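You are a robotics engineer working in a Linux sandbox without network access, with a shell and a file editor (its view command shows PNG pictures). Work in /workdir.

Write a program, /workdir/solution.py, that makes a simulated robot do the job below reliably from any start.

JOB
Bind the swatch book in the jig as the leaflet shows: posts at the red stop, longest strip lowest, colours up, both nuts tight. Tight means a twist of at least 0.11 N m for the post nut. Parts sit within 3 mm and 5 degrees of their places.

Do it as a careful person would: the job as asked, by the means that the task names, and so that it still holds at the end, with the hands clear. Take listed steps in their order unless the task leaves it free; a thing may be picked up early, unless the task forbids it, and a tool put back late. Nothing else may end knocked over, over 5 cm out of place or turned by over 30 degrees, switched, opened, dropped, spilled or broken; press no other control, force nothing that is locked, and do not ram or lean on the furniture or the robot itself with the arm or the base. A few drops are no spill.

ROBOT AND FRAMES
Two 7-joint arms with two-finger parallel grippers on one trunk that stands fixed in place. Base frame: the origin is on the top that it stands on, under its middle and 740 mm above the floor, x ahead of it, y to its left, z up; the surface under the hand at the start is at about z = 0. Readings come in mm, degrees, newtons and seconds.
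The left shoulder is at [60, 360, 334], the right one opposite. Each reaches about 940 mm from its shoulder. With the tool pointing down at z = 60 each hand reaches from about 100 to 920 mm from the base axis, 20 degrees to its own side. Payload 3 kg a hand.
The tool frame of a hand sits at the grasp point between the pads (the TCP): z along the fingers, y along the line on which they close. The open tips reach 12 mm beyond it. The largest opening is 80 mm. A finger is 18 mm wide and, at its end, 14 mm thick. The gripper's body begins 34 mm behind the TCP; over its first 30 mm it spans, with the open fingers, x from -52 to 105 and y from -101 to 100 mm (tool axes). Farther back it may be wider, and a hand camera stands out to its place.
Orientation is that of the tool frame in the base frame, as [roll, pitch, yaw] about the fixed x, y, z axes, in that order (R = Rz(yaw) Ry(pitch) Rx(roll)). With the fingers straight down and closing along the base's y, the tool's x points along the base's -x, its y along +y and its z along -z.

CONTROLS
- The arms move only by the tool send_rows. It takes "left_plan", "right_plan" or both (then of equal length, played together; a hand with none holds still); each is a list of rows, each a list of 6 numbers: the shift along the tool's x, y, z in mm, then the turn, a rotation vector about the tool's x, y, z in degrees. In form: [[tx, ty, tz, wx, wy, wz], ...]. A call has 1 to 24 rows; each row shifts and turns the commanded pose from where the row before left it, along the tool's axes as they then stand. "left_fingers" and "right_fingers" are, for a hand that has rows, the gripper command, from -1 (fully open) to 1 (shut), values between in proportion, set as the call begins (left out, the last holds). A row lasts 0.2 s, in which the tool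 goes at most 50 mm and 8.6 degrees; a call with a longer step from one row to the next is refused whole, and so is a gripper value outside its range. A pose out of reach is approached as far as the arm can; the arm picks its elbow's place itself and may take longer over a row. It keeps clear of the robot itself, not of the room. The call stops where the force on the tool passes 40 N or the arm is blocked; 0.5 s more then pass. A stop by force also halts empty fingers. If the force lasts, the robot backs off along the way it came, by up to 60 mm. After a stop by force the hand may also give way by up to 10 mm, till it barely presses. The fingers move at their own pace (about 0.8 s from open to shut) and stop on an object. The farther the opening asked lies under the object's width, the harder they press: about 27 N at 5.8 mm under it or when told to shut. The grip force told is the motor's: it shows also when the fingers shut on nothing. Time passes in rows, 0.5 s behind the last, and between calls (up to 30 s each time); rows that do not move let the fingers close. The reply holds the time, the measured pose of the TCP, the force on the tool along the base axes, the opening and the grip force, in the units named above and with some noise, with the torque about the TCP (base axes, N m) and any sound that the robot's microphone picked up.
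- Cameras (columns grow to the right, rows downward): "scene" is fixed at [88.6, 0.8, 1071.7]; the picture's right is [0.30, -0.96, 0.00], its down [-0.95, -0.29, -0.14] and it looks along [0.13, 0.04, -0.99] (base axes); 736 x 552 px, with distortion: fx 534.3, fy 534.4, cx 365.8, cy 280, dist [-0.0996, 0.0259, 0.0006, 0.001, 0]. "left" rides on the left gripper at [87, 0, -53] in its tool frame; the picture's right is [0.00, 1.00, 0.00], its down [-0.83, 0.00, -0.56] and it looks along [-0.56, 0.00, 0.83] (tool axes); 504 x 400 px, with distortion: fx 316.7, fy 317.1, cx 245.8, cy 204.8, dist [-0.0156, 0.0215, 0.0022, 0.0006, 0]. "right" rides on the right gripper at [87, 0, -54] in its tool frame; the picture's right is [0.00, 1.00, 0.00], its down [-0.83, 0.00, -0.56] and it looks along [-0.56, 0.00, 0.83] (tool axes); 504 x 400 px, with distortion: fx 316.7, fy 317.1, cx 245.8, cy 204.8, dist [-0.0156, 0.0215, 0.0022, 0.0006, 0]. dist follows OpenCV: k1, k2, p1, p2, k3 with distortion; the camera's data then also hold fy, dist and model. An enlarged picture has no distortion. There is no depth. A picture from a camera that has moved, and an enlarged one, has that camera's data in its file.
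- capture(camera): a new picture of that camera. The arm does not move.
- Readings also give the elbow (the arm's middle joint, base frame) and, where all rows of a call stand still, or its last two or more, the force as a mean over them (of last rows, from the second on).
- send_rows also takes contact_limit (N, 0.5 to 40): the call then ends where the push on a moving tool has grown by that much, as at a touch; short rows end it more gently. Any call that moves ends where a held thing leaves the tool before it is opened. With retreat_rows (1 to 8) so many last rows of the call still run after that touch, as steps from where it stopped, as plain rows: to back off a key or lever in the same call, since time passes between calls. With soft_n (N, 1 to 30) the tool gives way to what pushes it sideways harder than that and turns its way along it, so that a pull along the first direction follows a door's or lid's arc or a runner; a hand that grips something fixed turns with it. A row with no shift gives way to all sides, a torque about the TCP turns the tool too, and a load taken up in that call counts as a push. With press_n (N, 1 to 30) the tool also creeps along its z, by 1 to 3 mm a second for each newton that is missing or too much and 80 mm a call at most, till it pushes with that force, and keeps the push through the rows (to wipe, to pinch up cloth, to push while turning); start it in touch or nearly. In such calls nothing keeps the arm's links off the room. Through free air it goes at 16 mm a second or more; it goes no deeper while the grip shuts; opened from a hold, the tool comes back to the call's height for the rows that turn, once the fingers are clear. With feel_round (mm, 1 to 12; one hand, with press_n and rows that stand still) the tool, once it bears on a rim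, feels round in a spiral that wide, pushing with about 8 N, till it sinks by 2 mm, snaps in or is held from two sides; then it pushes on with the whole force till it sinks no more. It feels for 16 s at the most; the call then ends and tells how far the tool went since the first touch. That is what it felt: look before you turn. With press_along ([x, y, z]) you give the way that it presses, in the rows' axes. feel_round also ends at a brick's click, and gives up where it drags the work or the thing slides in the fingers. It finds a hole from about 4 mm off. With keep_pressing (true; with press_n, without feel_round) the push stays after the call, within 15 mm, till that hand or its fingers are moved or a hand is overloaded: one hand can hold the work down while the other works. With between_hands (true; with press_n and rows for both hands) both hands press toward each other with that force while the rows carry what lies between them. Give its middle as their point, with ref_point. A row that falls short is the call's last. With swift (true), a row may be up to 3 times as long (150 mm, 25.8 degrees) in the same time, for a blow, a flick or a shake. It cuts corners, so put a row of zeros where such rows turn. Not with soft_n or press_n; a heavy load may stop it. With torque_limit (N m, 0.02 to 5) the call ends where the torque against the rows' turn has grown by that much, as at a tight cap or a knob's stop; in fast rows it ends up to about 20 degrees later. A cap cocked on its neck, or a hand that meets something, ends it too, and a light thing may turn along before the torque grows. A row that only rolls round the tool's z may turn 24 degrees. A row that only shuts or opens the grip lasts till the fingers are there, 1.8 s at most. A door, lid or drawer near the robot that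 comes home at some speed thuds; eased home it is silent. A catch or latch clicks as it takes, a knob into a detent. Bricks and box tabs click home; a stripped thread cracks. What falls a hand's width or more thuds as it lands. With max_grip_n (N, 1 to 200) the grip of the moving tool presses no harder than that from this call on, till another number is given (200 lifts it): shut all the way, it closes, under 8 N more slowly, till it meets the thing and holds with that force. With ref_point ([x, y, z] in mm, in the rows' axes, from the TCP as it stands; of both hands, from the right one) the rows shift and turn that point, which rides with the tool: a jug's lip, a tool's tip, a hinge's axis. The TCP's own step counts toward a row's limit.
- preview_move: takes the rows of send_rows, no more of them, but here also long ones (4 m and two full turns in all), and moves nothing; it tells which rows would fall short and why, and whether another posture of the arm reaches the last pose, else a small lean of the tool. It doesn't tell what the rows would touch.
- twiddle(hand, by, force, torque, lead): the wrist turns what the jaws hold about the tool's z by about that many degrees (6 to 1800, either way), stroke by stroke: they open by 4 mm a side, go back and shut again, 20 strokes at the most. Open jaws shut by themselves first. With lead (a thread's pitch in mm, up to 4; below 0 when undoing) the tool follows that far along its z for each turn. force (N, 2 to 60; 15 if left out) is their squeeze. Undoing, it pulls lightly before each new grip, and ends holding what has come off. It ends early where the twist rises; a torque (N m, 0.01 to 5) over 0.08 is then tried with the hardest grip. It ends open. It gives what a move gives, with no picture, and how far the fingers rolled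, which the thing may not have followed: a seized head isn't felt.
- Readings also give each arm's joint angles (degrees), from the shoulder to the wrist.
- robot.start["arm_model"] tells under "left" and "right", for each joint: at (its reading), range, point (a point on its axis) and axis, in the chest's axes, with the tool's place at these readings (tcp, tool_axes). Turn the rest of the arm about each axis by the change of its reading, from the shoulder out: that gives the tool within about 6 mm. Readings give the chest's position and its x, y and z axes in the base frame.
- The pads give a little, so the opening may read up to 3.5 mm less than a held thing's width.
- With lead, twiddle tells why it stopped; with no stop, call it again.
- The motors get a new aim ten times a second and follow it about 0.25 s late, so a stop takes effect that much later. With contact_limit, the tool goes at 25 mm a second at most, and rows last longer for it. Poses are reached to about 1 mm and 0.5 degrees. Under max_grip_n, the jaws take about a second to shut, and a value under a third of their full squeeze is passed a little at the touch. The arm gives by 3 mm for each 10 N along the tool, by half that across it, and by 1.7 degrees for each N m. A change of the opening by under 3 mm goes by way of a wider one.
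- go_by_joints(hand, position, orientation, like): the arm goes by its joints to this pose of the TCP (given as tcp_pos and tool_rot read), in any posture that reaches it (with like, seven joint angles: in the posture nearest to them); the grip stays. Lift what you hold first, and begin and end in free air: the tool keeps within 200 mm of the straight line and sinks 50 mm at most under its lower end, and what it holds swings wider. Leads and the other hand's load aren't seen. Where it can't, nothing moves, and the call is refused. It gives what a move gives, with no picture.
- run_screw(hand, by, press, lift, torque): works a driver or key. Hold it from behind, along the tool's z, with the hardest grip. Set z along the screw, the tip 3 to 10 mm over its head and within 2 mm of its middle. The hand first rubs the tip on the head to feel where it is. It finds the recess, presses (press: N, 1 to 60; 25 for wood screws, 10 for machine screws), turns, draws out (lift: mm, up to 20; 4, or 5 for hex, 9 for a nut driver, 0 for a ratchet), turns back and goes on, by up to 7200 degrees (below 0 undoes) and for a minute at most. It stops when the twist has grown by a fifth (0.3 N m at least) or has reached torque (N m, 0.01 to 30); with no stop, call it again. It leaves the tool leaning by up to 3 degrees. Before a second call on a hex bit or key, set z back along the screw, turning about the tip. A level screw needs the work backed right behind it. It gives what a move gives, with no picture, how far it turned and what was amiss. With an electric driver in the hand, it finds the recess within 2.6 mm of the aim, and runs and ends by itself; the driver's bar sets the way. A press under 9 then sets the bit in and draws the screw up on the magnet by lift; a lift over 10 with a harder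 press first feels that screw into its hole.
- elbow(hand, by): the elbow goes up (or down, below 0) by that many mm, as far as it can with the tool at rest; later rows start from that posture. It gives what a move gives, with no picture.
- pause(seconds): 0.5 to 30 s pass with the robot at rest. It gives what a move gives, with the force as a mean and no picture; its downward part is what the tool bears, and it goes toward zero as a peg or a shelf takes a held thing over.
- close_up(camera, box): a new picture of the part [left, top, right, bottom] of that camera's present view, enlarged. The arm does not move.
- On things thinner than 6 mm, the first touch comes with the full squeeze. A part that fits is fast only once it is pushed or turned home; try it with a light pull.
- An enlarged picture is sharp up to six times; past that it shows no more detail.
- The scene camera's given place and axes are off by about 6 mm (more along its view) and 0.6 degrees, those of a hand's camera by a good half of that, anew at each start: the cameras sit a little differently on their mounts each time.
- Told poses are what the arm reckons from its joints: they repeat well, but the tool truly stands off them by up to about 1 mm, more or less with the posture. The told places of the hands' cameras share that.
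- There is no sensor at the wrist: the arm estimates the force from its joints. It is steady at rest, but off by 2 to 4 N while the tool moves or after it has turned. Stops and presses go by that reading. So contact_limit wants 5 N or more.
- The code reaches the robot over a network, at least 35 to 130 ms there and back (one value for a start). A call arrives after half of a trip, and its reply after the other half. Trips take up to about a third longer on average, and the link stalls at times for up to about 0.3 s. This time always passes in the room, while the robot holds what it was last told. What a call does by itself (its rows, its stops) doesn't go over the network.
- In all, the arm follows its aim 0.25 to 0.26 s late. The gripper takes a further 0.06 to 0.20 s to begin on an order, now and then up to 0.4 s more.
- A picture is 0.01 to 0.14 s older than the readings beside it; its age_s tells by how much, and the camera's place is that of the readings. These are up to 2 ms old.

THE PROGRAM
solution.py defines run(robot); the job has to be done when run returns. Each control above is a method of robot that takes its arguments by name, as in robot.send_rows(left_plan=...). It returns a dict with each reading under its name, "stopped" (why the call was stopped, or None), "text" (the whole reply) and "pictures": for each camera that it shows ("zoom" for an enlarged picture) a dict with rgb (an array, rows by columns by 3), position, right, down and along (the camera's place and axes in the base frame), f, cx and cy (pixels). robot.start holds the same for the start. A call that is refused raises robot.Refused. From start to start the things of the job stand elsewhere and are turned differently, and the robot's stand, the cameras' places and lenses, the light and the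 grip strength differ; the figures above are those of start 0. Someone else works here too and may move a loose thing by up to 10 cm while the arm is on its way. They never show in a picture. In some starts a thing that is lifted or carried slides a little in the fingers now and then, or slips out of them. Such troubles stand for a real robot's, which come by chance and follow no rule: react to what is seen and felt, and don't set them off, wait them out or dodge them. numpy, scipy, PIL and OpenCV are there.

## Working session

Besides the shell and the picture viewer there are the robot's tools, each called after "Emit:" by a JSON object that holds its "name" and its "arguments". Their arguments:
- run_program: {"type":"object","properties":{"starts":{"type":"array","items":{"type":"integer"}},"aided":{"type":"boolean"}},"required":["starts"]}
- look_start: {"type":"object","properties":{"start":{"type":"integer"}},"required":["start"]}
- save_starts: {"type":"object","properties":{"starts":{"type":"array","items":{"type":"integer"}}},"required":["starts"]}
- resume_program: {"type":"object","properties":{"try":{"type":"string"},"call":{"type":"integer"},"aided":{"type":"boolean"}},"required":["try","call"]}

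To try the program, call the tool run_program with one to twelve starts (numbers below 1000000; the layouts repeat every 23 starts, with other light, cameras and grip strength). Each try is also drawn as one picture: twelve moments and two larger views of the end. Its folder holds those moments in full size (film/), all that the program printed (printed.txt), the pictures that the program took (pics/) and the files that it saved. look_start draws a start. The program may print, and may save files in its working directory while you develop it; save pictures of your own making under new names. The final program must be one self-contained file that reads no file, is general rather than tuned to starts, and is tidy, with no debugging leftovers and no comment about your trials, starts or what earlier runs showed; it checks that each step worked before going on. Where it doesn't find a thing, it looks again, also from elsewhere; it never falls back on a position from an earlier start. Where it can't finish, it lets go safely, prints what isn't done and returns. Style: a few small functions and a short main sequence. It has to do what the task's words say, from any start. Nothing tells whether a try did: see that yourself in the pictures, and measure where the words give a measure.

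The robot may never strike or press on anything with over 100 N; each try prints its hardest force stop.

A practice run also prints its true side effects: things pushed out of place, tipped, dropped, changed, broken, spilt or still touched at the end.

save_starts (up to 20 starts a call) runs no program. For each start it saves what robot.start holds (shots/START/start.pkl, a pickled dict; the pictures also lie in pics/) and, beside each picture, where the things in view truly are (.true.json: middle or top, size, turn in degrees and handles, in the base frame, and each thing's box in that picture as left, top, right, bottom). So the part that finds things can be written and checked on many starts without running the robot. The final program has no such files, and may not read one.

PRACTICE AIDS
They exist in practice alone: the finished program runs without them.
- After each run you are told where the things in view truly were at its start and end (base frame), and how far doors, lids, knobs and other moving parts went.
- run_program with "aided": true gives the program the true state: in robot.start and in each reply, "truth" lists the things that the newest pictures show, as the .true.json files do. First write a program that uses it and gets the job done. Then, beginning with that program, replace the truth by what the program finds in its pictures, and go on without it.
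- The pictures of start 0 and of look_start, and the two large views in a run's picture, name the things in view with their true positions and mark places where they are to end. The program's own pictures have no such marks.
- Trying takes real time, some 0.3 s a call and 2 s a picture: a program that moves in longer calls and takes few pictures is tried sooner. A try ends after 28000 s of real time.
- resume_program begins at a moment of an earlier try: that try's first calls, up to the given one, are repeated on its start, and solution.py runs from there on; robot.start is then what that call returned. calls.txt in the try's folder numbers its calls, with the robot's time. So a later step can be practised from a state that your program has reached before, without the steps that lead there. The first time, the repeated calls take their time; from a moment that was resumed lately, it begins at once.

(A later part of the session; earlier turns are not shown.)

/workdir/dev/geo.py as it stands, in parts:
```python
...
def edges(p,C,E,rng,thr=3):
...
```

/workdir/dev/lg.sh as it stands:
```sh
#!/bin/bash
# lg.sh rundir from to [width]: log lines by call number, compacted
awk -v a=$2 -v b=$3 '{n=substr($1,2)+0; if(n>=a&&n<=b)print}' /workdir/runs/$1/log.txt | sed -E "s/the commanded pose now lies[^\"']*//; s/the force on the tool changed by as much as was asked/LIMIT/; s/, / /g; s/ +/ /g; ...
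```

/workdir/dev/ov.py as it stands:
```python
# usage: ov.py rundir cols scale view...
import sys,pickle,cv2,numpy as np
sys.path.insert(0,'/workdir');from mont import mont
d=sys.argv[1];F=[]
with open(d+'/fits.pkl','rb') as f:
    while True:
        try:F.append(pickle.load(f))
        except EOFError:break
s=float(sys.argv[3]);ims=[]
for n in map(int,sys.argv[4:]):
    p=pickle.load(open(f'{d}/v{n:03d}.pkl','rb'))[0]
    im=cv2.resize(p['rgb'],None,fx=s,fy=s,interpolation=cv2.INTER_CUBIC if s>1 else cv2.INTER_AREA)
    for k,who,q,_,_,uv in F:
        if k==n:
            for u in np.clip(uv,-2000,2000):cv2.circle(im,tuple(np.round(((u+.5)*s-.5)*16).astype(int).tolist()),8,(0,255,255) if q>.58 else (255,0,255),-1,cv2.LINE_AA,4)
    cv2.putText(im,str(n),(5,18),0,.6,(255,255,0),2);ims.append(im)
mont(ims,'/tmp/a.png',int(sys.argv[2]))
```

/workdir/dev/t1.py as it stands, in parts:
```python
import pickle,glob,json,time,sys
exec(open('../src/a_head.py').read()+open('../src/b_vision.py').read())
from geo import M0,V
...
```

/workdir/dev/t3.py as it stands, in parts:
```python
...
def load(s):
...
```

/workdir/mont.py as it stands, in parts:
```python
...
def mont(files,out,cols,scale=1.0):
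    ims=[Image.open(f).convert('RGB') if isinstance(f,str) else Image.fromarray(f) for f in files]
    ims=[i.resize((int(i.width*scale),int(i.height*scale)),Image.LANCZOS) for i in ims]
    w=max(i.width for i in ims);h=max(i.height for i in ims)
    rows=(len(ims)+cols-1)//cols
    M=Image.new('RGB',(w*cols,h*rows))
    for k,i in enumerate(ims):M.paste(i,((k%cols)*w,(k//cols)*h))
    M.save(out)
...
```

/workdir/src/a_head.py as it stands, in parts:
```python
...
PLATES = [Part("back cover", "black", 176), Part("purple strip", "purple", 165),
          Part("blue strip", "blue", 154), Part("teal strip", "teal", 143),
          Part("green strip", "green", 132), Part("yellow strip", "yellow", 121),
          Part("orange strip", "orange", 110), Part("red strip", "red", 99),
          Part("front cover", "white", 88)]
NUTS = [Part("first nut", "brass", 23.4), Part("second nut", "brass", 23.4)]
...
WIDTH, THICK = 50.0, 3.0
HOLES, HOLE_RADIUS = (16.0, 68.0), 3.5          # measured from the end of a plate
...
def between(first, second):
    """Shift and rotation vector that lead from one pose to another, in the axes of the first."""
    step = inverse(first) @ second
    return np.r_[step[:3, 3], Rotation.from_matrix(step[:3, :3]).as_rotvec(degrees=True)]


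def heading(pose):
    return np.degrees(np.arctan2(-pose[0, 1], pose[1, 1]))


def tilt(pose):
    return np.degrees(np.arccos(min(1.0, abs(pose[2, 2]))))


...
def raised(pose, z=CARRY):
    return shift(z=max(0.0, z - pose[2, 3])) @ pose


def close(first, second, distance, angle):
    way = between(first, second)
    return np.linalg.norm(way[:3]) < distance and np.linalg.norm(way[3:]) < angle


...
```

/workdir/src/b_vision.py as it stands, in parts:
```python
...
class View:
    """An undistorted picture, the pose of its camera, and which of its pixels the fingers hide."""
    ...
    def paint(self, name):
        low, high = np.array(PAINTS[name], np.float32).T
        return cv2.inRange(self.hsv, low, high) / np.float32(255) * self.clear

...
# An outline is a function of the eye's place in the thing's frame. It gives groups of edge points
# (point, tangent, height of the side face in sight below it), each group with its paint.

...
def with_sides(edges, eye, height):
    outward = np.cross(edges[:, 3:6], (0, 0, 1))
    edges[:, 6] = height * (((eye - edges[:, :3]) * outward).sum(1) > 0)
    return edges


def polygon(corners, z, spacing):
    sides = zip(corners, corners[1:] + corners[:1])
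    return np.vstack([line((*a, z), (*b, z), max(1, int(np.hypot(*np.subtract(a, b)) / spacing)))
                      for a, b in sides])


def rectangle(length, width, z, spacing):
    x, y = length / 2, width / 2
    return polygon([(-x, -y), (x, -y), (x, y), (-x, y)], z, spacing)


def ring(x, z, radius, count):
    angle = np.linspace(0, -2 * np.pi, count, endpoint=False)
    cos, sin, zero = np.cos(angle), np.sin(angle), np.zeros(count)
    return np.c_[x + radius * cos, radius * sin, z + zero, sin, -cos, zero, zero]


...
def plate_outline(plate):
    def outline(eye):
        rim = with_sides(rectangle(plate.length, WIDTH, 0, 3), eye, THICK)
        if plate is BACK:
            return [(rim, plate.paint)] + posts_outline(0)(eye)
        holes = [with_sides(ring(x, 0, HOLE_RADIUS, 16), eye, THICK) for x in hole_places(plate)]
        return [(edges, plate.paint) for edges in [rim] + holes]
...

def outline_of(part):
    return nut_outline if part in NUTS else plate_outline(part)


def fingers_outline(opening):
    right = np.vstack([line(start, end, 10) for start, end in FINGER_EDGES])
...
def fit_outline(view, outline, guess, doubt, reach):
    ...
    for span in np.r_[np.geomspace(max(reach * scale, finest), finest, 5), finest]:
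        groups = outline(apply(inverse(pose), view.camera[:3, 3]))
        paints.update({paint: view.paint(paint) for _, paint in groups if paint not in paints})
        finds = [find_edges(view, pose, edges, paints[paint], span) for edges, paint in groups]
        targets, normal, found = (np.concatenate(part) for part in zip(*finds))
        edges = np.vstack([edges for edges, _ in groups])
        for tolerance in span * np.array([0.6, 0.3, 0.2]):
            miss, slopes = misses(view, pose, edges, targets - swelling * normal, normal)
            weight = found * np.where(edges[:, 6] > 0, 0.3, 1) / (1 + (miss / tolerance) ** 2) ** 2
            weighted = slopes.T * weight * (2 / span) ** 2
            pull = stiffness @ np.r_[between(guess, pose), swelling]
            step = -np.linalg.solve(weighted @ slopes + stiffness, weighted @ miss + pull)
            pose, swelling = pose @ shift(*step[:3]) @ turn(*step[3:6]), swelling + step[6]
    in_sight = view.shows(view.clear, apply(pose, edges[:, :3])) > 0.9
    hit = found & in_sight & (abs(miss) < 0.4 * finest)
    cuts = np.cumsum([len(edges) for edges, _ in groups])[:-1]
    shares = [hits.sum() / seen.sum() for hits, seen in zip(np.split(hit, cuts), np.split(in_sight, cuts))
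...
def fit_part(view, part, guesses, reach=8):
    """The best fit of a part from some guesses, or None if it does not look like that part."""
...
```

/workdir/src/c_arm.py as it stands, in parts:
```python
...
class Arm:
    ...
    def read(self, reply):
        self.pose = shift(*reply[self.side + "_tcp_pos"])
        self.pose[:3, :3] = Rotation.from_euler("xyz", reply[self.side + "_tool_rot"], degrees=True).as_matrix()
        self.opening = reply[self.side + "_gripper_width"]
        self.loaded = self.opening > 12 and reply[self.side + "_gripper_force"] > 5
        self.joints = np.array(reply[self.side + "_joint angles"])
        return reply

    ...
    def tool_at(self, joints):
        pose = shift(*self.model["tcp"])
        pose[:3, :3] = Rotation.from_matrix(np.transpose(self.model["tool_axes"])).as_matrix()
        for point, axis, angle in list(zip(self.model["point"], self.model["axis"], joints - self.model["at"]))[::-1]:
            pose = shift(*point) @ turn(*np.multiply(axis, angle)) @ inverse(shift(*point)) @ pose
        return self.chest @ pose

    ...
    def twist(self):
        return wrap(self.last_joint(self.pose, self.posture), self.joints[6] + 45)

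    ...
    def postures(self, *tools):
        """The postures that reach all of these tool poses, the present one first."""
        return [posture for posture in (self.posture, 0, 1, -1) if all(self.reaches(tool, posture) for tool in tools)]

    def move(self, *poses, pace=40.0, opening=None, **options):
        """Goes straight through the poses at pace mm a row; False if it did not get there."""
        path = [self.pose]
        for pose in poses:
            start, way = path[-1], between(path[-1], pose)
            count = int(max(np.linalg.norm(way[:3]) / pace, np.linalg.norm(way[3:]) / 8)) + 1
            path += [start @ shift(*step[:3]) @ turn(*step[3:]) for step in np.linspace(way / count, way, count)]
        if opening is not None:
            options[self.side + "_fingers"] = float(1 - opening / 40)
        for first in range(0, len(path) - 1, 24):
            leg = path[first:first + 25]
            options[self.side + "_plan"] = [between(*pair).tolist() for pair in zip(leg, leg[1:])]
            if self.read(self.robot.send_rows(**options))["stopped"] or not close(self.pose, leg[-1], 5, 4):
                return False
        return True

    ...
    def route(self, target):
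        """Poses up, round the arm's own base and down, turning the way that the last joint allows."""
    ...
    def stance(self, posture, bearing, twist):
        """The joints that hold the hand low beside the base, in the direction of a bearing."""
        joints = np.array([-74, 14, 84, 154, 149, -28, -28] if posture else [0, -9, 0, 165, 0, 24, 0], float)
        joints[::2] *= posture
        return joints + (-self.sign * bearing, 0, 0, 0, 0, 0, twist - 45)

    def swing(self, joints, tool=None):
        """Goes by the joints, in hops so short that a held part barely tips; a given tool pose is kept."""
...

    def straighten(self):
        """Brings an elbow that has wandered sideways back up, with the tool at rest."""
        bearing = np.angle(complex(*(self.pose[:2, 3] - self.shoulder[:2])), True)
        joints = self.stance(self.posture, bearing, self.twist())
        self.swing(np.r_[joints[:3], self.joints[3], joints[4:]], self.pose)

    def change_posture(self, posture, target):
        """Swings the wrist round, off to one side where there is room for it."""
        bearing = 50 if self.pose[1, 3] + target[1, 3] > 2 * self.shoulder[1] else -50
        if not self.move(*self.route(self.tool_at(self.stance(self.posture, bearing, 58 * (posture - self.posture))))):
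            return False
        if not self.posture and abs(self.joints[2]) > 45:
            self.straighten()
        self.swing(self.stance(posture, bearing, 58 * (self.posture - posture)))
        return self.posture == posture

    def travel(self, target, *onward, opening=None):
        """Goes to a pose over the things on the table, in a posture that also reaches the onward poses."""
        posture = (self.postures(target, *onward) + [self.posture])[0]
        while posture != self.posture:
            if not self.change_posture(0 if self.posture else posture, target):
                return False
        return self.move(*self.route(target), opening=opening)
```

```bash
cd /workdir; dev/lg.sh 014_start7 0 100 160 | sed -E 's/<change_posture//; s/F \[[^]]*\]//' | head -70
```

```text
[2 0s] loaded True 29.3
[3 60s] change_posture l [286.3 629.9 135.2] [179.8 0.3 -116.8]  w 57.1 q [9 -19 -68 163 -38 30 40] 
[4 62s] swing<straighten l [286.3 629.9 135.1] [179.8 0.3 -116.7]  w 57.1 q [-7 -13 -49 164 -23 26 29] 
[5 63s] swing<straighten l [285.9 629.8 135.1] [179.8 0.2 -116.7]  w 57.1 q [-29 -10 -24 165 -10 24 20] 
[6 65s] swing<straighten l [285.6 629.7 134.7] [179.8 0.3 -116.7]  w 57.1 q [-48 -9 -3 165 -2 24 14] 
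[7 66s] swing l [300.4 657.9 134.4] [-173.4 6.6 -118.4]  w 57.1 q [-58 -5 9 163 23 15 -9] 
[8 67s] swing l [294.6 683.2 129.9] [-172.2 13.8 -118.5]  w 57.1 q [-72 -1 25 162 47 6 -32] 
[9 69s] swing l [269.1 693.2 122.4] [-174.8 18.6 -118.0]  w 57.1 q [-87 2 42 159 74 -2 -59] 
[10 70s] swing l [238.2 673.6 112.9] [-179.7 17.7 -117.5]  w 57.1 q [-99 6 55 158 97 -10 -81] 
[11 72s] swing l [217.2 623.3 110.9] [177.0 11.0 -117.6]  w 57.1 q [-113 10 71 156 123 -19 -106] 
[12 73s] swing l [222.3 551.3 125.8] [179.8 -0.2 -118.7]  w 57.1 q [-124 15 84 154 148 -29 -130] 
[12 73s] TRY 700 1 True 1
[13 74s] change_posture l [221.5 550.6 125.6] [-179.7 0.3 -118.6]  w 57.1 q [-126 14 86 154 148 -28 -130] 
[14 76s] swing l [220.3 633.0 109.2] [177.9 12.6 -117.3]  w 57.1 q [-110 9 68 156 120 -17 -102] 
[15 77s] swing l [250.9 681.4 115.1] [-177.9 18.4 -117.8]  w 57.1 q [-91 5 47 159 88 -7 -72] 
[16 78s] swing l [285.9 686.4 125.8] [-172.3 16.1 -118.2]  w 57.1 q [-89 0 43 161 61 3 -46] 
[17 80s] swing l [300.6 662.2 132.6] [-172.4 7.8 -118.6]  w 57.1 q [-65 -4 17 163 30 14 -16] 
[18 82s] swing l [285.7 629.3 134.6] [-179.8 0.1 -116.9]  w 57.1 q [-51 -9 1 165 1 24 12] 
[18 82s] TRY 700 0 True 0
[19 87s] change_posture l [371.2 257.1 135.1] [-179.7 -0.1 105.2]  w 57.1 q [6 -13 14 169 8 24 -62] 
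[20 90s] change_posture l [285.8 89.9 135.4] [-179.9 0.2 27.2]  w 57.1 q [33 -10 19 165 8 24 -108] 
[21 92s] swing l [301.5 59.3 138.3] [173.6 -6.5 29.9]  w 57.1 q [48 -6 2 163 -18 16 -83] 
[22 93s] swing l [294.8 31.4 134.1] [166.0 -7.4 30.9]  w 57.1 q [57 -2 -9 161 -43 7 -60] 
[23 94s] swing l [269.2 21.0 124.4] [161.2 -4.4 30.0]  w 57.1 q [78 2 -32 159 -71 -2 -34] 
[24 96s] swing l [236.3 40.8 113.6] [162.0 0.5 28.0]  w 57.1 q [94 6 -50 158 -97 -10 -8] 
[25 97s] swing l [215.6 93.2 109.4] [169.1 3.5 27.1]  w 57.1 q [110 10 -68 156 -122 -20 16] 
[26 99s] swing l [222.1 168.4 125.3] [179.9 -0.1 28.8]  w 57.1 q [125 15 -85 154 -148 -28 40] 
[26 99s] TRY 0 -1 True -1
[27 100s] change_posture l [222.8 169.7 126.3] [-179.8 0.3 28.8]  w 57.1 q [124 15 -85 154 -148 -29 39] 
[28 101s] swing l [222.1 86.8 109.6] [167.6 2.5 26.7]  w 57.1 q [108 10 -66 156 -120 -18 12] 
[29 103s] swing l [253.0 37.2 115.5] [161.4 -2.1 28.4]  w 57.1 q [90 5 -46 158 -90 -7 -16] 
[30 104s] swing l [288.1 32.7 125.8] [163.8 -7.2 30.3]  w 57.1 q [87 0 -41 161 -59 3 -46] 
[31 106s] swing l [301.9 58.0 132.2] [171.8 -7.4 29.8]  w 57.1 q [65 -4 -18 163 -30 13 -74] 
[32 107s] swing l [286.3 90.4 134.4] [179.9 -0.1 26.9]  w 57.1 q [50 -9 0 165 0 24 -103] 
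[32 107s] TRY 0 0 True 0
[33 111s] change_posture l [286.4 90.5 134.4] [179.8 -0.3 143.2]  w 57.1 q [35 -9 16 165 6 24 9] 
[34 113s] swing l [313.6 68.4 132.4] [-172.2 7.9 141.4]  w 57.1 q [24 -4 29 163 34 14 -18] 
[35 114s] swing l [339.6 77.8 126.5] [-172.0 16.2 141.9]  w 57.1 q [28 0 27 160 62 3 -46] 
[36 116s] swing l [340.6 113.3 117.3] [-177.2 18.7 142.8]  w 57.1 q [1 5 56 158 91 -7 -74] 
[37 117s] swing l [300.0 151.9 112.0] [178.2 12.7 143.0]  w 57.1 q [-15 10 74 157 118 -18 -101] 
[38 119s] swing l [220.3 167.5 125.8] [179.9 0.2 141.5]  w 57.1 q [-26 15 86 155 146 -28 -127] 
[38 119s] TRY 0 1 True 1
[39 120s] change_posture l [219.7 166.7 125.6] [179.9 -0.3 141.0]  w 57.1 q [-24 16 85 154 146 -29 -127] 
[40 121s] swing l [299.6 150.9 107.2] [177.9 12.2 142.5]  w 57.1 q [-11 11 70 157 115 -19 -98] 
[41 123s] swing l [341.3 112.7 112.3] [-177.7 18.2 142.3]  w 56.8 q [7 6 50 158 91 -8 -74] 
[42 124s] swing l [341.1 78.8 122.2] [-172.7 15.7 141.5]  w 57.1 q [11 1 44 161 58 2 -43] 
[43 126s] swing l [314.5 69.5 130.7] [-172.8 7.7 141.1]  w 57.1 q [33 -4 19 163 30 14 -15] 
[44 127s] swing l [286.1 90.8 134.3] [-179.9 0.0 143.0]  w 57.1 q [49 -9 1 165 1 24 12] 
[44 127s] TRY 0 0 True 0
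[45 132s] change_posture l [285.5 629.6 135.8] [179.9 0.1 126.9]  w 57.1 q [1 -15 -58 164 -29 27 -83] 
[46 133s] swing<straighten l [285.5 629.6 136.0] [179.9 0.1 126.9]  w 57.1 q [-22 -10 -31 165 -12 25 -95] 
[47 135s] swing<straighten l [285.2 629.5 135.9] [179.9 0.1 126.9]  w 57.1 q [-49 -9 -2 165 0 24 -103] 
[48 136s] swing l [315.4 651.0 133.9] [171.7 -7.4 129.7]  w 57.1 q [-35 -5 -18 163 -30 14 -74] 
[49 138s] swing l [344.0 641.0 128.0] [163.6 -7.4 130.4]  w 57.1 q [-39 0 -15 161 -60 4 -45] 
[50 140s] swing l [345.0 604.8 116.6] [161.4 -2.2 128.3]  w 56.8 q [-6 4 -50 159 -87 -7 -19] 
[51 141s] swing l [302.8 566.0 110.4] [167.1 2.4 127.0]  w 56.8 q [10 9 -68 156 -119 -17 12] 
[52 142s] swing l [220.0 553.1 125.5] [179.9 0.2 128.6]  w 56.8 q [25 15 -86 154 -146 -28 37] 
[52 142s] TRY 900 -1 True -1
[53 144s] change_posture l [220.2 553.0 125.9] [180.0 -0.3 129.0]  w 56.8 q [26 16 -86 154 -146 -29 38] 
[54 145s] swing l [300.3 567.5 107.6] [167.7 1.9 127.0]  w 56.8 q [10 10 -68 156 -118 -18 11] 
[55 147s] swing l [341.9 605.8 112.2] [161.9 -2.5 128.5]  w 56.8 q [-5 6 -51 158 -89 -7 -17] 
[56 148s] swing l [341.0 640.8 123.4] [164.3 -7.2 130.5]  w 56.8 q [-9 1 -45 161 -58 3 -48] 
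[57 150s] swing l [314.7 650.5 131.0] [172.2 -7.3 130.0]  w 56.8 q [-34 -4 -18 163 -30 14 -74] 
[58 151s] swing l [286.0 629.3 134.8] [179.9 -0.1 126.9]  w 56.8 q [-50 -9 0 165 0 24 -103] 
[58 151s] TRY 900 0 True 0
[58 151s] cpu 0.27960725900000005
```

```bash
cd /workdir && dev/lg.sh 013_start5 0 100 520 | head -20;  dev/lg.sh 009_start5 272 282 200; dev/lg.sh 009_start5 305 308 200;  dev/lg.sh 009_start5 332 350 330
```

```text
[3 639s] _run_code r [269.7 71.4 62.2] [179.8 0.3 178.3] F [6.3 0.0 -1.1] w 37.0 q [70 20 -5 141 5 19 62] {'by': 1800 'force': 15 'torque': 0.16 'lead': 1.0} ['fingers rolled: 142.0' 'strokes: 3' 'stopped: the twist at the wrist rose to the torque asked for']
[3 639s] ['stopped' 'text' 't' 'left_tcp_pos' 'left_tool_rot' 'left_ft_force' 'left_mean force' 'left_ft_torque' 'left_gripper_width' 'left_gripper_force' 'left_joint angles' 'left_elbow' 'right_tcp_pos' 'right_tool_rot' 'right_ft_force' 'right_mean force' 'right_ft_torque' 'right_gripper_width' 'right_gripper_force' 'right_joint angles' 'right_elbow' 'chest position' 'chest axes' 'fingers rolled' 'strokes' 'pictures'] [-0.1 0.58 0.0]
[4 652s] _run_code r [270.0 71.5 62.0] [179.9 0.3 172.0] F [5.9 -0.7 -1.7] w 37.0 q [71 20 -6 140 6 19 68] {'by': 1800 'force': 15 'torque': 0.16 'lead': 1.0} ['fingers rolled: 2.0' 'strokes: 2' 'stopped: the twist at the wrist rose to the torque asked for']
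[5 653s] fingers r [270.1 71.5 62.1] [179.9 0.3 172.1] F [5.9 -0.3 -2.3] w 22.7 q [71 20 -6 140 6 19 68] 
[6 654s] _run_code r [270.1 71.5 62.1] [179.9 0.3 172.1] F [6.0 -0.9 -2.0] w 22.7 q [71 20 -6 140 6 19 68] {'seconds': 1} 
[6 654s] [-0.25 0.55 0.02]
[7 656s] _run_code r [270.1 71.5 62.1] [179.9 0.3 172.1] F [6.7 -0.6 -2.3] w 22.7 q [71 20 -6 140 6 19 68] 
[7 656s] [-0.02 0.57 0.01]
[8 657s] _run_code r [270.1 71.4 62.1] [179.9 0.3 171.6] F [5.7 -1.6 -0.8] w 22.7 q [71 20 -6 140 6 19 68] 
[8 657s] [-0.23 0.47 0.01]
[9 659s] _run_code r [270.1 71.5 62.1] [179.9 0.3 171.6] F [6.6 -0.6 -2.0] w 22.7 q [71 20 -6 140 6 19 68] 
[9 659s] [-0.22 0.54 0.04]
[10 660s] fingers r [270.3 71.4 62.1] [179.9 0.3 171.4] F [6.4 -0.4 -2.1] w 36.7 q [72 20 -6 140 6 19 69] 
[11 660s] r [269.3 71.3 86.4] [179.9 0.3 171.4] F [5.9 1.2 -3.4] w 36.7 q [72 16 -7 141 4 23 70] 
[12 660s] FIT calibrate view 12 [0.96 -0.41 -5.67 -0.12 0.17] q 0.99 moved [-6.26 5.59 -5.73 0.15 -0.08 -0.13]
[12 660s] cpu 1.6517718060000002
[272 396s] ease<pick r [272.6 149.6 32.7] [-179.7 0.7 -0.6] F [-1.6 -0.2 2.6] w 55.9 q [49 33 16 124 -20 25 -99] 
[273 397s] ease<pick r [271.4 150.0 30.4] [180.0 0.1 -0.1] F [0.2 -0.5 2.3] w 55.9 q [50 34 16 124 -21 25 -98] 
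[274 399s] pick<fetch r [272.1 149.9 19.1] [180.0 0.1 -0.1] F [-1.6 -1.6 2.0] w 55.9 q [50 35 15 124 -22 24 -98] {'contact_limit': 8} 
[275 400s] fingers<pick r [271.9 150.2 19.5] [-179.7 0.6 -0.1] F [-1.3 -2.5 -0.2] w 49.1 q [50 35 16 124 -21 24 -98] 
[276 402s] pick<fetch r [272.2 149.4 49.7] [-179.7 0.6 -0.1] F [-2.4 -0.8 -1.8] w 49.1 q [48 31 18 125 -19 26 -99] 
[277 402s] FIT in_hand red strip view 277 [269.61 149.31 44.6 179.66 0.37] q 0.88 moved [0.07 -0.11 -0.04 -0.16 0.17 -0.05]
[277 402s] >> pick right0 red strip -> [-2.54 0.13 5.13 0.23 0.42]
[278 406s] travel<look_at_book r [323.7 81.1 85.2] [-179.9 0.2 -89.7] F [0.7 -1.2 -0.6] w 49.1 q [55 20 3 134 -3 25 -29] 
[279 406s] FIT in_hand red strip view 279 [323.37 82.49 82.21 90.38 3.18] q 0.70 moved [-1.17 0.19 2.12 0.36 -3.39 0.31]
[279 406s] FIT look_at_book view 279 [269.46 0.93 18.82 90.01 0. ] q 0.73 moved [1.69 -0.25 -0.18 0. 0. 0.13]
[279 406s] >> look_at_book right0 red strip -> [-1.38 0.33 3. -0.08 2.99]
[280 407s] ease<thread r [269.6 38.6 67.2] [-179.6 -2.7 -90.2] F [1.4 -1.1 -2.3] w 49.1 q [60 16 2 145 -6 21 -22] 
[281 408s] ease<thread r [269.6 37.9 65.5] [-179.5 -3.1 -90.3] F [2.1 -2.9 -2.1] w 49.1 q [62 17 0 145 -5 21 -23] 
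[282 409s] ease<thread r [269.9 38.1 62.8] [-179.5 -3.2 -90.3] F [1.1 -4.2 -1.1] w 49.1 q [62 17 0 144 -5 21 -23] 
[305 439s] FIT in_hand front cover view 305 [154.73 -82.82 30.91 -174.89 0.37] q 0.94 moved [-0.85 0.68 -0.38 -0.13 0.09 -0.04]
[305 439s] >> pick left0 front cover -> [6.84 0.11 9.75 179.79 0.35]
[306 443s] travel<look_at_book l [213.6 12.0 85.3] [-179.9 -0.4 89.9] F [0.7 3.7 4.2] w 48.9 q [24 7 38 159 -16 16 -13] 
[307 443s] FIT in_hand front cover view 307 [213.68 18.57 75.43 89.96 0.5 ] q 0.68 moved [-0.34 0.03 -0.16 0.26 -0.17 -0.15]
[307 443s] FIT look_at_book view 307 [270.29 -0.32 19. 89.96 0.01] q 0.57 moved [-1.25 -0.83 -0. 0. -0.01 -0.05]
[307 443s] >> look_at_book left0 front cover -> [6.84 0.11 9.75 179.79 0.35]
[308 445s] ease<thread l [270.2 37.3 74.3] [-179.6 0.3 89.9] F [-1.4 5.1 4.1] w 48.9 q [20 10 32 158 -20 15 -19] 
[332 475s] fingers<pick r [466.0 -312.8 18.2] [179.9 -0.1 -120.1] F [0.1 1.4 0.4] w 22.7 q [16 22 -6 151 17 8 -66] 
[333 476s] pick<fetch r [466.1 -312.5 48.3] [179.9 -0.1 -120.0] F [-0.5 0.2 -1.2] w 22.7 q [20 16 -10 153 14 12 -64] 
[334 476s] FIT in_hand first nut view 334 [465.76 -312.9 30.25 0.1 0.04] q 0.85 moved [-0.91 -0.11 -0.11 -0. 0. -0. ]
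[334 476s] >> pick right0 first nut -> [0.49 0.06 18.05 59.9 0.11]
[335 480s] travel<look_at_book r [268.3 110.9 84.5] [-179.8 -0.3 -30.1] F [-3.4 0.0 2.6] w 22.7 q [53 21 12 134 -11 26 -76] 
[336 480s] FIT in_hand first nut view 336 [268.71 110.66 66.34 90. 0.38] q 0.85 moved [0.05 0.09 -0.11 -0. 0. -0. ]
[336 480s] FIT look_at_book view 336 [270.2 0.63 18.92 89.93 0. ] q 0.71 moved [0.94 0.09 -0.08 -0. 0. -0.03]
[336 480s] >> look_at_book right0 first nut -> [0.38 0.06 18.17 59.9 0.11]
[337 482s] ease<screw_on r [270.6 73.2 81.3] [179.8 0.1 -30.3] F [-3.0 -0.8 2.0] w 22.7 q [50 18 13 140 -10 23 -79] 
[338 482s] ease<screw_on r [269.3 72.7 77.6] [179.7 0.1 -30.2] F [-2.4 -1.2 3.1] w 22.7 q [50 18 13 140 -10 23 -78] 
[339 483s] ease<screw_on r [269.8 73.3 76.8] [-179.9 -0.2 -30.1] F [-3.6 -0.8 2.9] w 22.7 q [50 18 12 140 -11 22 -78] 
[340 484s] ease<screw_on r [270.7 72.5 74.2] [-179.8 -0.2 -30.2] F [-3.5 -0.6 1.4] w 22.7 q [50 18 12 140 -11 22 -78] 
[341 486s] screw_on r [270.1 72.7 66.8] [179.8 0.1 -30.2] F [0.3 -0.8 0.1] w 22.7 q [50 20 12 140 -11 21 -78] {'contact_limit': 8} ["stopped in row 8 (right hand): LIMIT; "]
[343 550s] screw_on r [269.6 72.1 64.5] [-179.8 -0.3 108.8] F [8.5 0.4 -1.6] w 37.3 q [90 22 -22 140 23 22 119] {'by': 1800 'force': 15 'torque': 0.16 'lead': 1.0} ['fingers rolled: 1120.0' 'strokes: 7']
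[345 613s] screw_on r [269.7 71.5 61.9] [179.7 -0.5 108.2] F [8.1 -0.4 -2.2] w 37.3 q [90 22 -22 140 24 21 119] {'by': 1800 'force': 15 'torque': 0.16 'lead': 1.0} ['fingers rolled: 900.0' 'strokes: 6']
[346 613s] >> screw_on right0 first nut -> True
[347 614s] fingers<let_go r [269.7 71.5 61.9] [179.7 -0.5 108.2] F [8.3 -0.3 -2.2] w 46.2 q [90 22 -22 140 24 21 119] 
[348 615s] let_go r [269.5 71.7 90.2] [179.7 -0.6 108.2] F [6.6 0.0 -3.1] w 46.2 q [99 18 -32 141 24 25 119] 
[349 615s] FIT sight first nut view 349 [269.24 71.79 43.66 89.93 0.02] q 0.85 moved [-0.84 1.05 0.75 0.02 0. 0. ]
[349 615s] >> is_seated right0 first nut -> True
[349 615s] >> bind first nut -> None
[349 615s] ===== second nut
[349 615s] >> choose second nut -> (2.9 right0 (11.7 300 0 -6 23.4 0))
[350 618s] travel<fetch r [282.0 48.6 89.9] [179.7 -0.4 77.8] F [6.1 -1.3 -3.5] w 79.9 q [138 46 -70 138 67 46 119] ["right hand out of reach approached as far as the arm can: row 7 (row 7: the arm would meet the robot's body; short by 5.0 mm and 6.0 degrees)"]
```

```bash
cd /workdir && python dev/ov.py runs/009_start5 3 0.75 54 79 108 146 307 335 && python -c "
import pickle;print(pickle.load(open('/workdir/runs/009_start5/v054.pkl','rb'))[0]['rgb'].shape)"
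```

```text
Traceback (most recent call last):
  File "/workdir/dev/ov.py", line 11, in <module>
    p=pickle.load(open(f'{d}/v{n:03d}.pkl','rb'))[0]
                  ~~~~^^^^^^^^^^^^^^^^^^^^^^^^^^
FileNotFoundError: [Errno 2] No such file or directory: 'runs/009_start5/v335.pkl'
```

```bash
cd /workdir && python dev/ov.py runs/009_start5 3 1 54 79 108 146 279 307 && python -c "
import pickle;print(pickle.load(open('/workdir/runs/009_start5/v054.pkl','rb'))[0]['rgb'].shape)"; grep -E "FIT (look_at_book|in_hand red)" runs/009_start5/log.txt | cut -c1-150
```

```text
(396, 504, 3)
[27 60s]   FIT look_at_book view 27 [270.84  -0.35  -0.31  89.73   0.02] q 0.91 moved [ 3.33  1.68 -0.31  0.01 -0.01 -0.22]
[54 106s]   FIT look_at_book view 54 [270.45   0.94  18.98  89.73   0.01] q 0.83 moved [ 1.29  0.4  -0.02  0.   -0.01 -0.  ]
[79 130s]   FIT look_at_book view 79 [269.11   1.33  18.95  89.74   0.01] q 0.80 moved [ 0.38  1.34 -0.05 -0.   -0.01  0.01]
[108 172s]   FIT look_at_book view 108 [268.8    0.54  18.99  89.77   0.  ] q 0.63 moved [-0.79  0.3  -0.01 -0.    0.    0.03]
[146 233s]   FIT look_at_book view 146 [268.9    1.3   19.09  89.78   0.01] q 0.53 moved [ 0.76 -0.09  0.09 -0.   -0.01  0.  ]
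[198 295s]   FIT look_at_book view 198 [269.65   0.21  18.91  89.75   0.  ] q 0.58 moved [-0.33 -0.85 -0.09  0.    0.   -0.03]
[226 336s]   FIT look_at_book view 226 [269.17  -0.38  18.85  89.87   0.01] q 0.77 moved [-0.59  0.48 -0.15 -0.    0.01  0.12]
[251 366s]   FIT look_at_book view 251 [269.2   -0.76  19.01  89.88   0.  ] q 0.72 moved [-0.37 -0.03  0.01 -0.    0.    0.01]
[277 402s]   FIT in_hand red strip view 277 [269.61 149.31  44.6  179.66   0.37] q 0.88 moved [ 0.07 -0.11 -0.04 -0.16  0.17 -0.05]
[279 406s]   FIT in_hand red strip view 279 [323.37  82.49  82.21  90.38   3.18] q 0.70 moved [-1.17  0.19  2.12  0.36 -3.39  0.31]
[279 406s]   FIT look_at_book view 279 [269.46   0.93  18.82  90.01   0.  ] q 0.73 moved [ 1.69 -0.25 -0.18  0.    0.    0.13]
[285 411s]   FIT in_hand red strip view 285 [268.61  39.28  49.64  91.29   2.33] q 0.71 moved [-0.04  0.38  0.11  2.08  0.14  1.33]
[307 443s]   FIT look_at_book view 307 [270.29  -0.32  19.    89.96   0.01] q 0.57 moved [-1.25 -0.83 -0.    0.   -0.01 -0.05]
[336 480s]   FIT look_at_book view 336 [270.2    0.63  18.92  89.93   0.  ] q 0.71 moved [ 0.94  0.09 -0.08 -0.    0.   -0.03]
```

View /tmp/a.png

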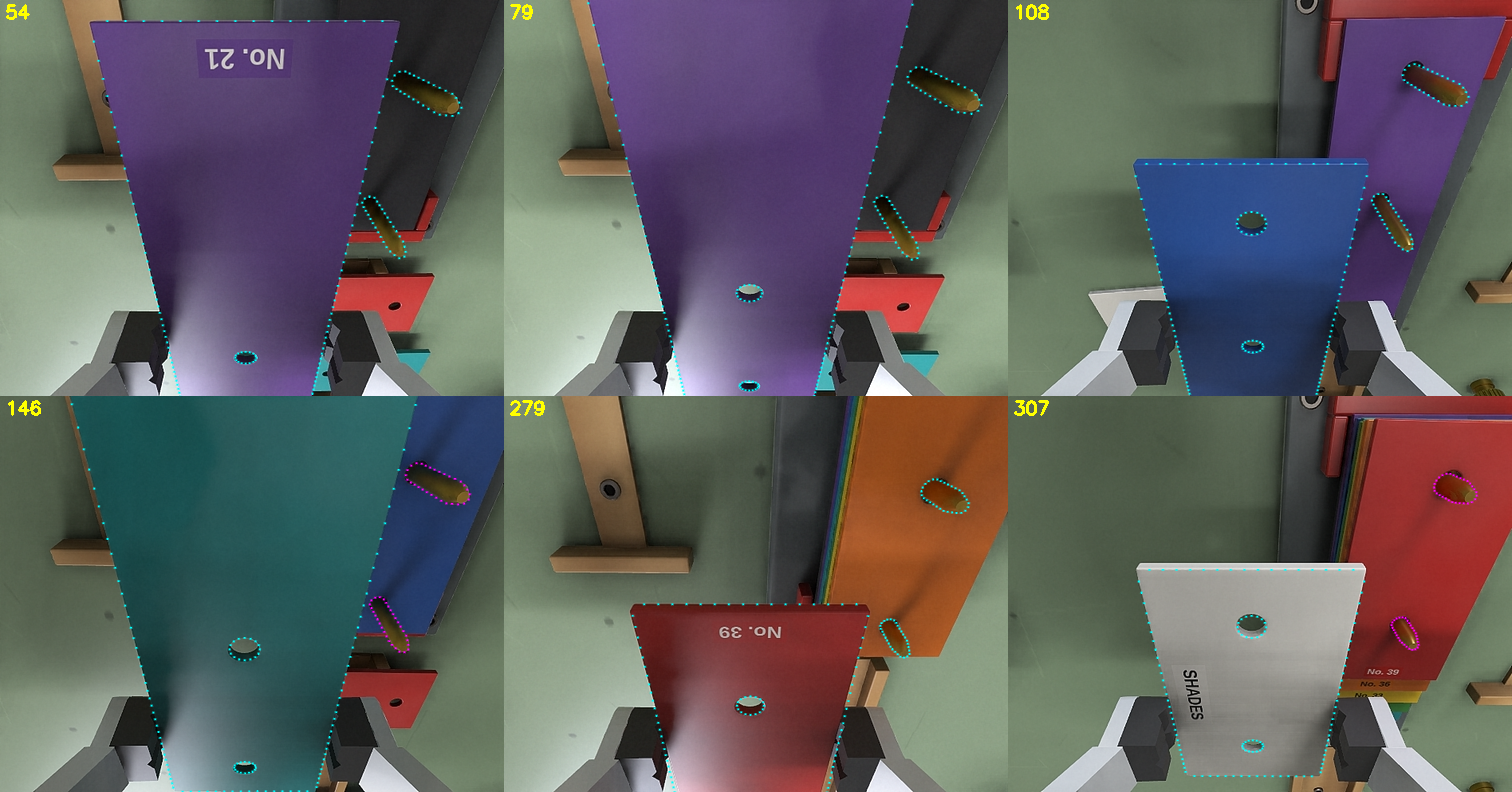

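```bash
cd /workdir && python - <<'E'
import pickle,cv2,sys
sys.path.insert(0,'.');from mont import mont
ims=[]
for n,(x0,y0,x1,y1) in ((279,(110,180,390,350)),(279,(260,20,504,190)),(307,(110,140,390,310)),(108,(110,140,390,310))):
    p=pickle.load(open(f'runs/009_start5/v{n:03d}.pkl','rb'))[0]['rgb'][y0:y1,x0:x1]
    ims.append(cv2.resize(p,(700,425),interpolation=cv2.INTER_CUBIC))
mont(ims,'/tmp/a.png',2)
E
```

```text
(no output)
```

View /tmp/a.png

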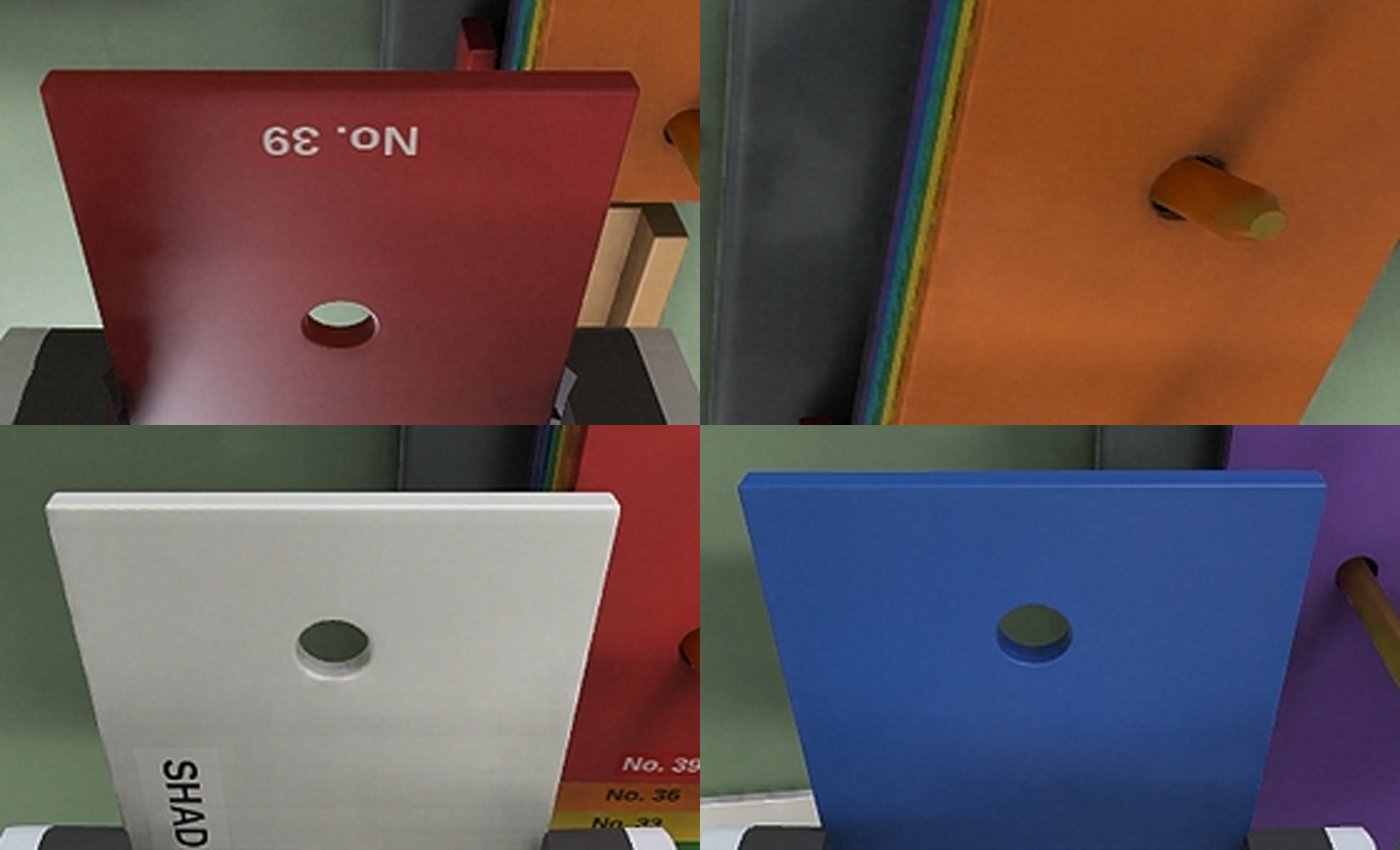

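```bash
cd /workdir && python - <<'E'
import json,glob,numpy as np
for s in range(12):
    seen={}
    for f in glob.glob(f'shots/{s}/**/*.true.json',recursive=True):
        for t in json.load(open(f))['things']:
            p=t.get('centre') or t.get('top')
            seen[(t['name'],tuple(round(x) for x in p))]=t
    job=[(n,p) for n,p in seen if any(k in n for k in('strip','cover','post nut'))]
    out=[]
    for (n,p),t in seen.items():
        if (n,p) in job or 'leaflet' in n or 'jig' in n or 'rack' in n: continue
        d,w=min((np.hypot(p[0]-q[0],p[1]-q[1]),m) for m,q in job)
        if d<260: out.append(f"{n}{list(p)}h{t['size'][2]} d{d:.0f}:{w.split()[-1]}".replace(', ',','))
    print(s,'; '.join(out))
E
```

```text
0 green ink can[635,-330,46]h92.0 d174:nut; keeper bar[335,-510,15]h6.0 d136:strip; thumb nut[400,-590,13]h26.0 d232:strip
1 green ink can[635,-330,46]h92.0 d212:nut
2 green ink can[635,-30,46]h92.0 d190:nut
3 green ink can[635,70,46]h92.0 d234:nut; thumb nut[400,-190,13]h26.0 d189:strip; keeper bar[335,-110,15]h6.0 d97:strip
4 keeper bar[335,-210,15]h6.0 d131:strip
5 green ink can[635,-330,46]h92.0 d169:nut; orange ink can[645,-465,46]h92.0 d234:nut; keeper bar[335,-510,15]h6.0 d123:strip
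6 green ink can[635,-30,46]h92.0 d238:nut
7 
8 green ink can[635,70,46]h92.0 d217:nut; keeper bar[335,-110,15]h6.0 d131:strip; thumb nut[400,-190,13]h26.0 d228:strip
9 
10 green ink can[635,-230,46]h92.0 d177:nut
11 green ink can[635,-330,46]h92.0 d215:nut
```

```bash
cd /workdir && python - <<'E'
p='src/c_arm.py';s=open(p).read()
i=s.index('    def straighten')
s=s[:i]+'''    def straighten(self):
        """Brings an elbow that has wandered sideways back up, with the tool at rest."""
        bearing = np.angle(complex(*(self.pose[:2, 3] - self.shoulder[:2])), True)
        joints = self.stance(self.posture, bearing, self.twist())
        joints[3] = self.joints[3]
        self.swing(joints, self.pose)

    def glide(self, target, opening=None):
        """Follows the route to a pose, straightening the arm where it has wandered or falls short."""
        for attempt in range(3):
            if attempt or (self.posture == 0 and abs(self.joints[[2, 4]]).max() > 60):
                self.move(raised(self.pose))
                self.straighten()
            if self.move(*self.route(target), opening=opening):
                return True
            if self.stopped:
                break
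        return False

    def change_posture(self, posture, target):
        """Swings the wrist round, off to one side where there is room for it."""
        bearing = 50 if self.pose[1, 3] + target[1, 3] > 2 * self.shoulder[1] else -50
        if self.glide(self.tool_at(self.stance(self.posture, bearing, 58 * (posture - self.posture)))):
            if self.posture == 0 and abs(self.joints[2]) > 45:
                self.straighten()
            self.swing(self.stance(posture, bearing, 58 * (self.posture - posture)))
        return self.posture == posture

    def travel(self, target, *onward, opening=None):
        """Goes to a pose over the things on the table, in a posture that also reaches the onward poses."""
        posture = (self.postures(target, *onward) + self.postures(target) + [self.posture])[0]
        while posture != self.posture:
            if not self.change_posture(0 if self.posture else posture, target):
                return False
        return self.glide(target, opening)
'''
s=s.replace('''        self.joints = np.array(reply[self.side + "_joint angles"])
''','''        self.joints, self.stopped = np.array(reply[self.side + "_joint angles"]), reply.get("stopped")
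''')
s=s.replace('''            if self.read(self.robot.send_rows(**options))["stopped"] or not close(self.pose, leg[-1], 5, 4):''','''            self.read(self.robot.send_rows(**options))
            if self.stopped or not close(self.pose, leg[-1], 5, 4):''')
open(p,'w').write(s)

p='src/b_vision.py';s=open(p).read()
s=s.replace('''def outline_of(part):
    return nut_outline if part in NUTS else plate_outline(part)


''','')
s=s.replace('''# (point, tangent, height of the side face in sight below it), each group with its paint.''','''# (point, tangent, drop to the other edge of a side face in sight), each group with its paint.''')
s=s.replace('''def polygon(corners''','''def at_foot(edges):
    """Moves edge points down their side faces, to where a plate stands out against what is behind it."""
    return edges - edges[:, 6:] * (0, 0, 1, 0, 0, 0, 2)


def polygon(corners''')
s=s.replace("rim = with_sides(rectangle(plate.length, WIDTH, 0, 3), eye, THICK)","rim = at_foot(with_sides(rectangle(plate.length, WIDTH, 0, 3), eye, THICK))")
s=s.replace("holes = [with_sides(ring(x, 0, HOLE_RADIUS, 16), eye, THICK) for","holes = [at_foot(with_sides(ring(x, 0, HOLE_RADIUS, 16), eye, THICK)) for")
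s=s.replace("np.where(edges[:, 6] > 0, 0.3, 1)","np.where(edges[:, 6], 0.3, 1)")
open(p,'w').write(s)
E
cat > dev/t4.py <<'E'
# re-run recorded close-range plate fits with the present vision code
import pickle,sys,glob,numpy as np
for f in sorted(glob.glob('/workdir/src/[a-f]_*.py')): exec(compile(open(f).read(),f,'exec'))
np.set_printoptions(precision=1,suppress=True,linewidth=200)
def PV(T): return None if T is None else np.r_[T[:3, 3], heading(T), tilt(T)]
def fits(d):
    with open(d+'/fits.pkl','rb') as f:
        while True:
            try:yield pickle.load(f)
            except EOFError:return
def view(d,n): return View(*pickle.load(open(f'{d}/v{n:03d}.pkl','rb')))
if __name__=='__main__':
  d=sys.argv[1]
  for n,who,q,pose,guess,uv in fits(d):
    if who.startswith(tuple(sys.argv[2].split(','))):
        part=[p for p in PLATES+NUTS if who.endswith(p.name)][0];v=view(d,n)
        f=fit_part(v,part,[guess],4 if 'hand' in who else 8)
        print(n,who[:14],'%.2f'%q,between(guess,pose),'->',f and '%.2f'%f.quality,f and between(guess,f.pose))
E
python dev/t4.py runs/009_start5 in_hand
```

```text
25 in_hand back c 0.87 [ 0.3  0.6  0.4  0.3  0.3 -0.3] -> 0.74 [ 0.4  0.2 -0.2 -0.2 -0.1  0.1]
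27 in_hand back c 0.90 [ 0.1 -0.7 -0.6 -0.3 -0.3  0.4] -> 0.86 [ 0.1 -0.6 -0.7 -0.5 -0.3  0.5]
52 in_hand purple 1.00 [ 0.   0.3 -0.9 -0.4 -0.1 -0.1] -> 0.88 [-0.   0.2 -0.8 -0.3 -0.1 -0.1]
54 in_hand purple 1.00 [-0.3 -0.1  0.1  0.9 -0.   0. ] -> 0.81 [-0.3 -0.   0.1  0.6  0.   0. ]
60 in_hand purple 0.92 [-0.  -0.  -0.   0.1 -0.  -0. ] -> 0.80 [-0.  -0.1 -0.   0.2 -0.  -0. ]
77 in_hand purple 0.95 [ 0.3  0.2 -0.5  0.7  0.3  0.1] -> 0.74 [ 0.3  0.2 -0.6  0.6  0.3  0.1]
79 in_hand purple 1.00 [-0.2 -0.1  0.   0.4  0.1  0. ] -> 0.65 [-0.3  0.2 -0.  -0.8  0.1  0. ]
85 in_hand purple 0.94 [ 0.1  0.1  0.1 -0.1 -0.  -0. ] -> 0.79 [ 0.1  0.1  0.1 -0.1  0.  -0. ]
106 in_hand blue s 0.92 [ 1.3  0.5 -0.4  0.4 -0.   0.1] -> 0.79 [ 1.3  0.5 -0.4  0.4 -0.   0.1]
108 in_hand blue s 0.97 [ 0.3  0.1 -0.1 -0.5 -0.2 -0.1] -> 0.72 [ 0.2  0.  -0.  -0.4 -0.2 -0.1]
114 in_hand blue s 0.90 [-0.2 -0.   0.1  0.1 -0.   0. ] -> 0.69 [-0.  -0.   0.   0.1 -0.   0. ]
144 in_hand teal s 0.96 [-0.6  0.2  0.8  0.5  0.1 -0.1] -> 0.75 [-0.6  0.2  0.8  0.4  0.1 -0.1]
146 in_hand teal s 0.79 [-0.   0.2 -0.1 -0.9 -0.1 -0. ] -> 0.65 [-0.   0.2 -0.1 -0.9 -0.1 -0. ]
152 in_hand teal s 0.90 [ 0.2 -0.2  0.   0.7 -0.  -0.1] -> 0.77 [ 0.2 -0.2 -0.   0.7 -0.1 -0.1]
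196 in_hand green  0.94 [-0.4 -0.8 -0.3  0.4  0.1 -0.7] -> 0.79 [-0.5 -0.8 -0.2  0.1  0.  -0.7]
198 in_hand green  0.77 [-0.1  0.2  0.  -0.9 -0.1  0. ] -> None None
204 in_hand green  0.84 [ 0.3 -0.2  0.   1.  -0.   0. ] -> 0.70 [ 0.  -0.2  0.   0.9 -0.   0. ]
224 in_hand yellow 1.00 [ 0.1  0.1 -0.6 -0.1 -0.2 -0.1] -> 0.83 [ 0.1  0.1 -0.6 -0.1 -0.2 -0.1]
226 in_hand yellow 0.92 [ 0.   0.  -0.  -0.  -0.1 -0. ] -> 0.77 [ 0.1 -0.  -0.   0.  -0.1 -0. ]
232 in_hand yellow 0.90 [ 0.   0.   0.1 -0.   0.  -0. ] -> 0.69 [ 0.  0.  0. -0.  0. -0.]
249 in_hand orange 0.80 [ 0.5  0.1 -0.9 -0.4 -0.1 -0.2] -> 0.65 [ 0.3  0.1 -0.9 -0.  -0.1 -0.2]
251 in_hand orange 0.79 [-0.4 -0.1 -0.2  0.4  0.1  0.1] -> 0.65 [-0.3 -0.1 -0.1  0.3  0.1  0.1]
257 in_hand orange 0.83 [ 0.1  0.   0.1 -0.2 -0.1 -0. ] -> 0.60 [ 0.1  0.   0.1 -0.3 -0.1 -0. ]
277 in_hand red st 0.88 [ 0.1 -0.1 -0.  -0.2  0.2 -0. ] -> 0.60 [ 0.5 -0.1 -0.  -0.1  0.2 -0.1]
279 in_hand red st 0.70 [-1.2  0.2  2.1  0.4 -3.4  0.3] -> None None
285 in_hand red st 0.71 [-0.   0.4  0.1  2.1  0.1  1.3] -> 0.84 [ 1.2 -0.4 -2.1  0.5  3.3 -0.3]
305 in_hand front  0.94 [-0.9  0.7 -0.4 -0.1  0.1 -0. ] -> 0.77 [-0.9  0.7 -0.4 -0.2  0.1 -0. ]
307 in_hand front  0.68 [-0.3  0.  -0.2  0.3 -0.2 -0.2] -> None None
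313 in_hand front  0.84 [ 0.2  0.   0.   0.2  0.  -0.1] -> 0.64 [ 0.1 -0.  -0.   0.2  0.  -0. ]
334 in_hand first  0.85 [-0.9 -0.1 -0.1 -0.   0.  -0. ] -> 0.85 [-0.9 -0.1 -0.1 -0.   0.  -0. ]
336 in_hand first  0.85 [ 0.1  0.1 -0.1 -0.   0.  -0. ] -> 0.85 [ 0.1  0.1 -0.1 -0.   0.  -0. ]
```

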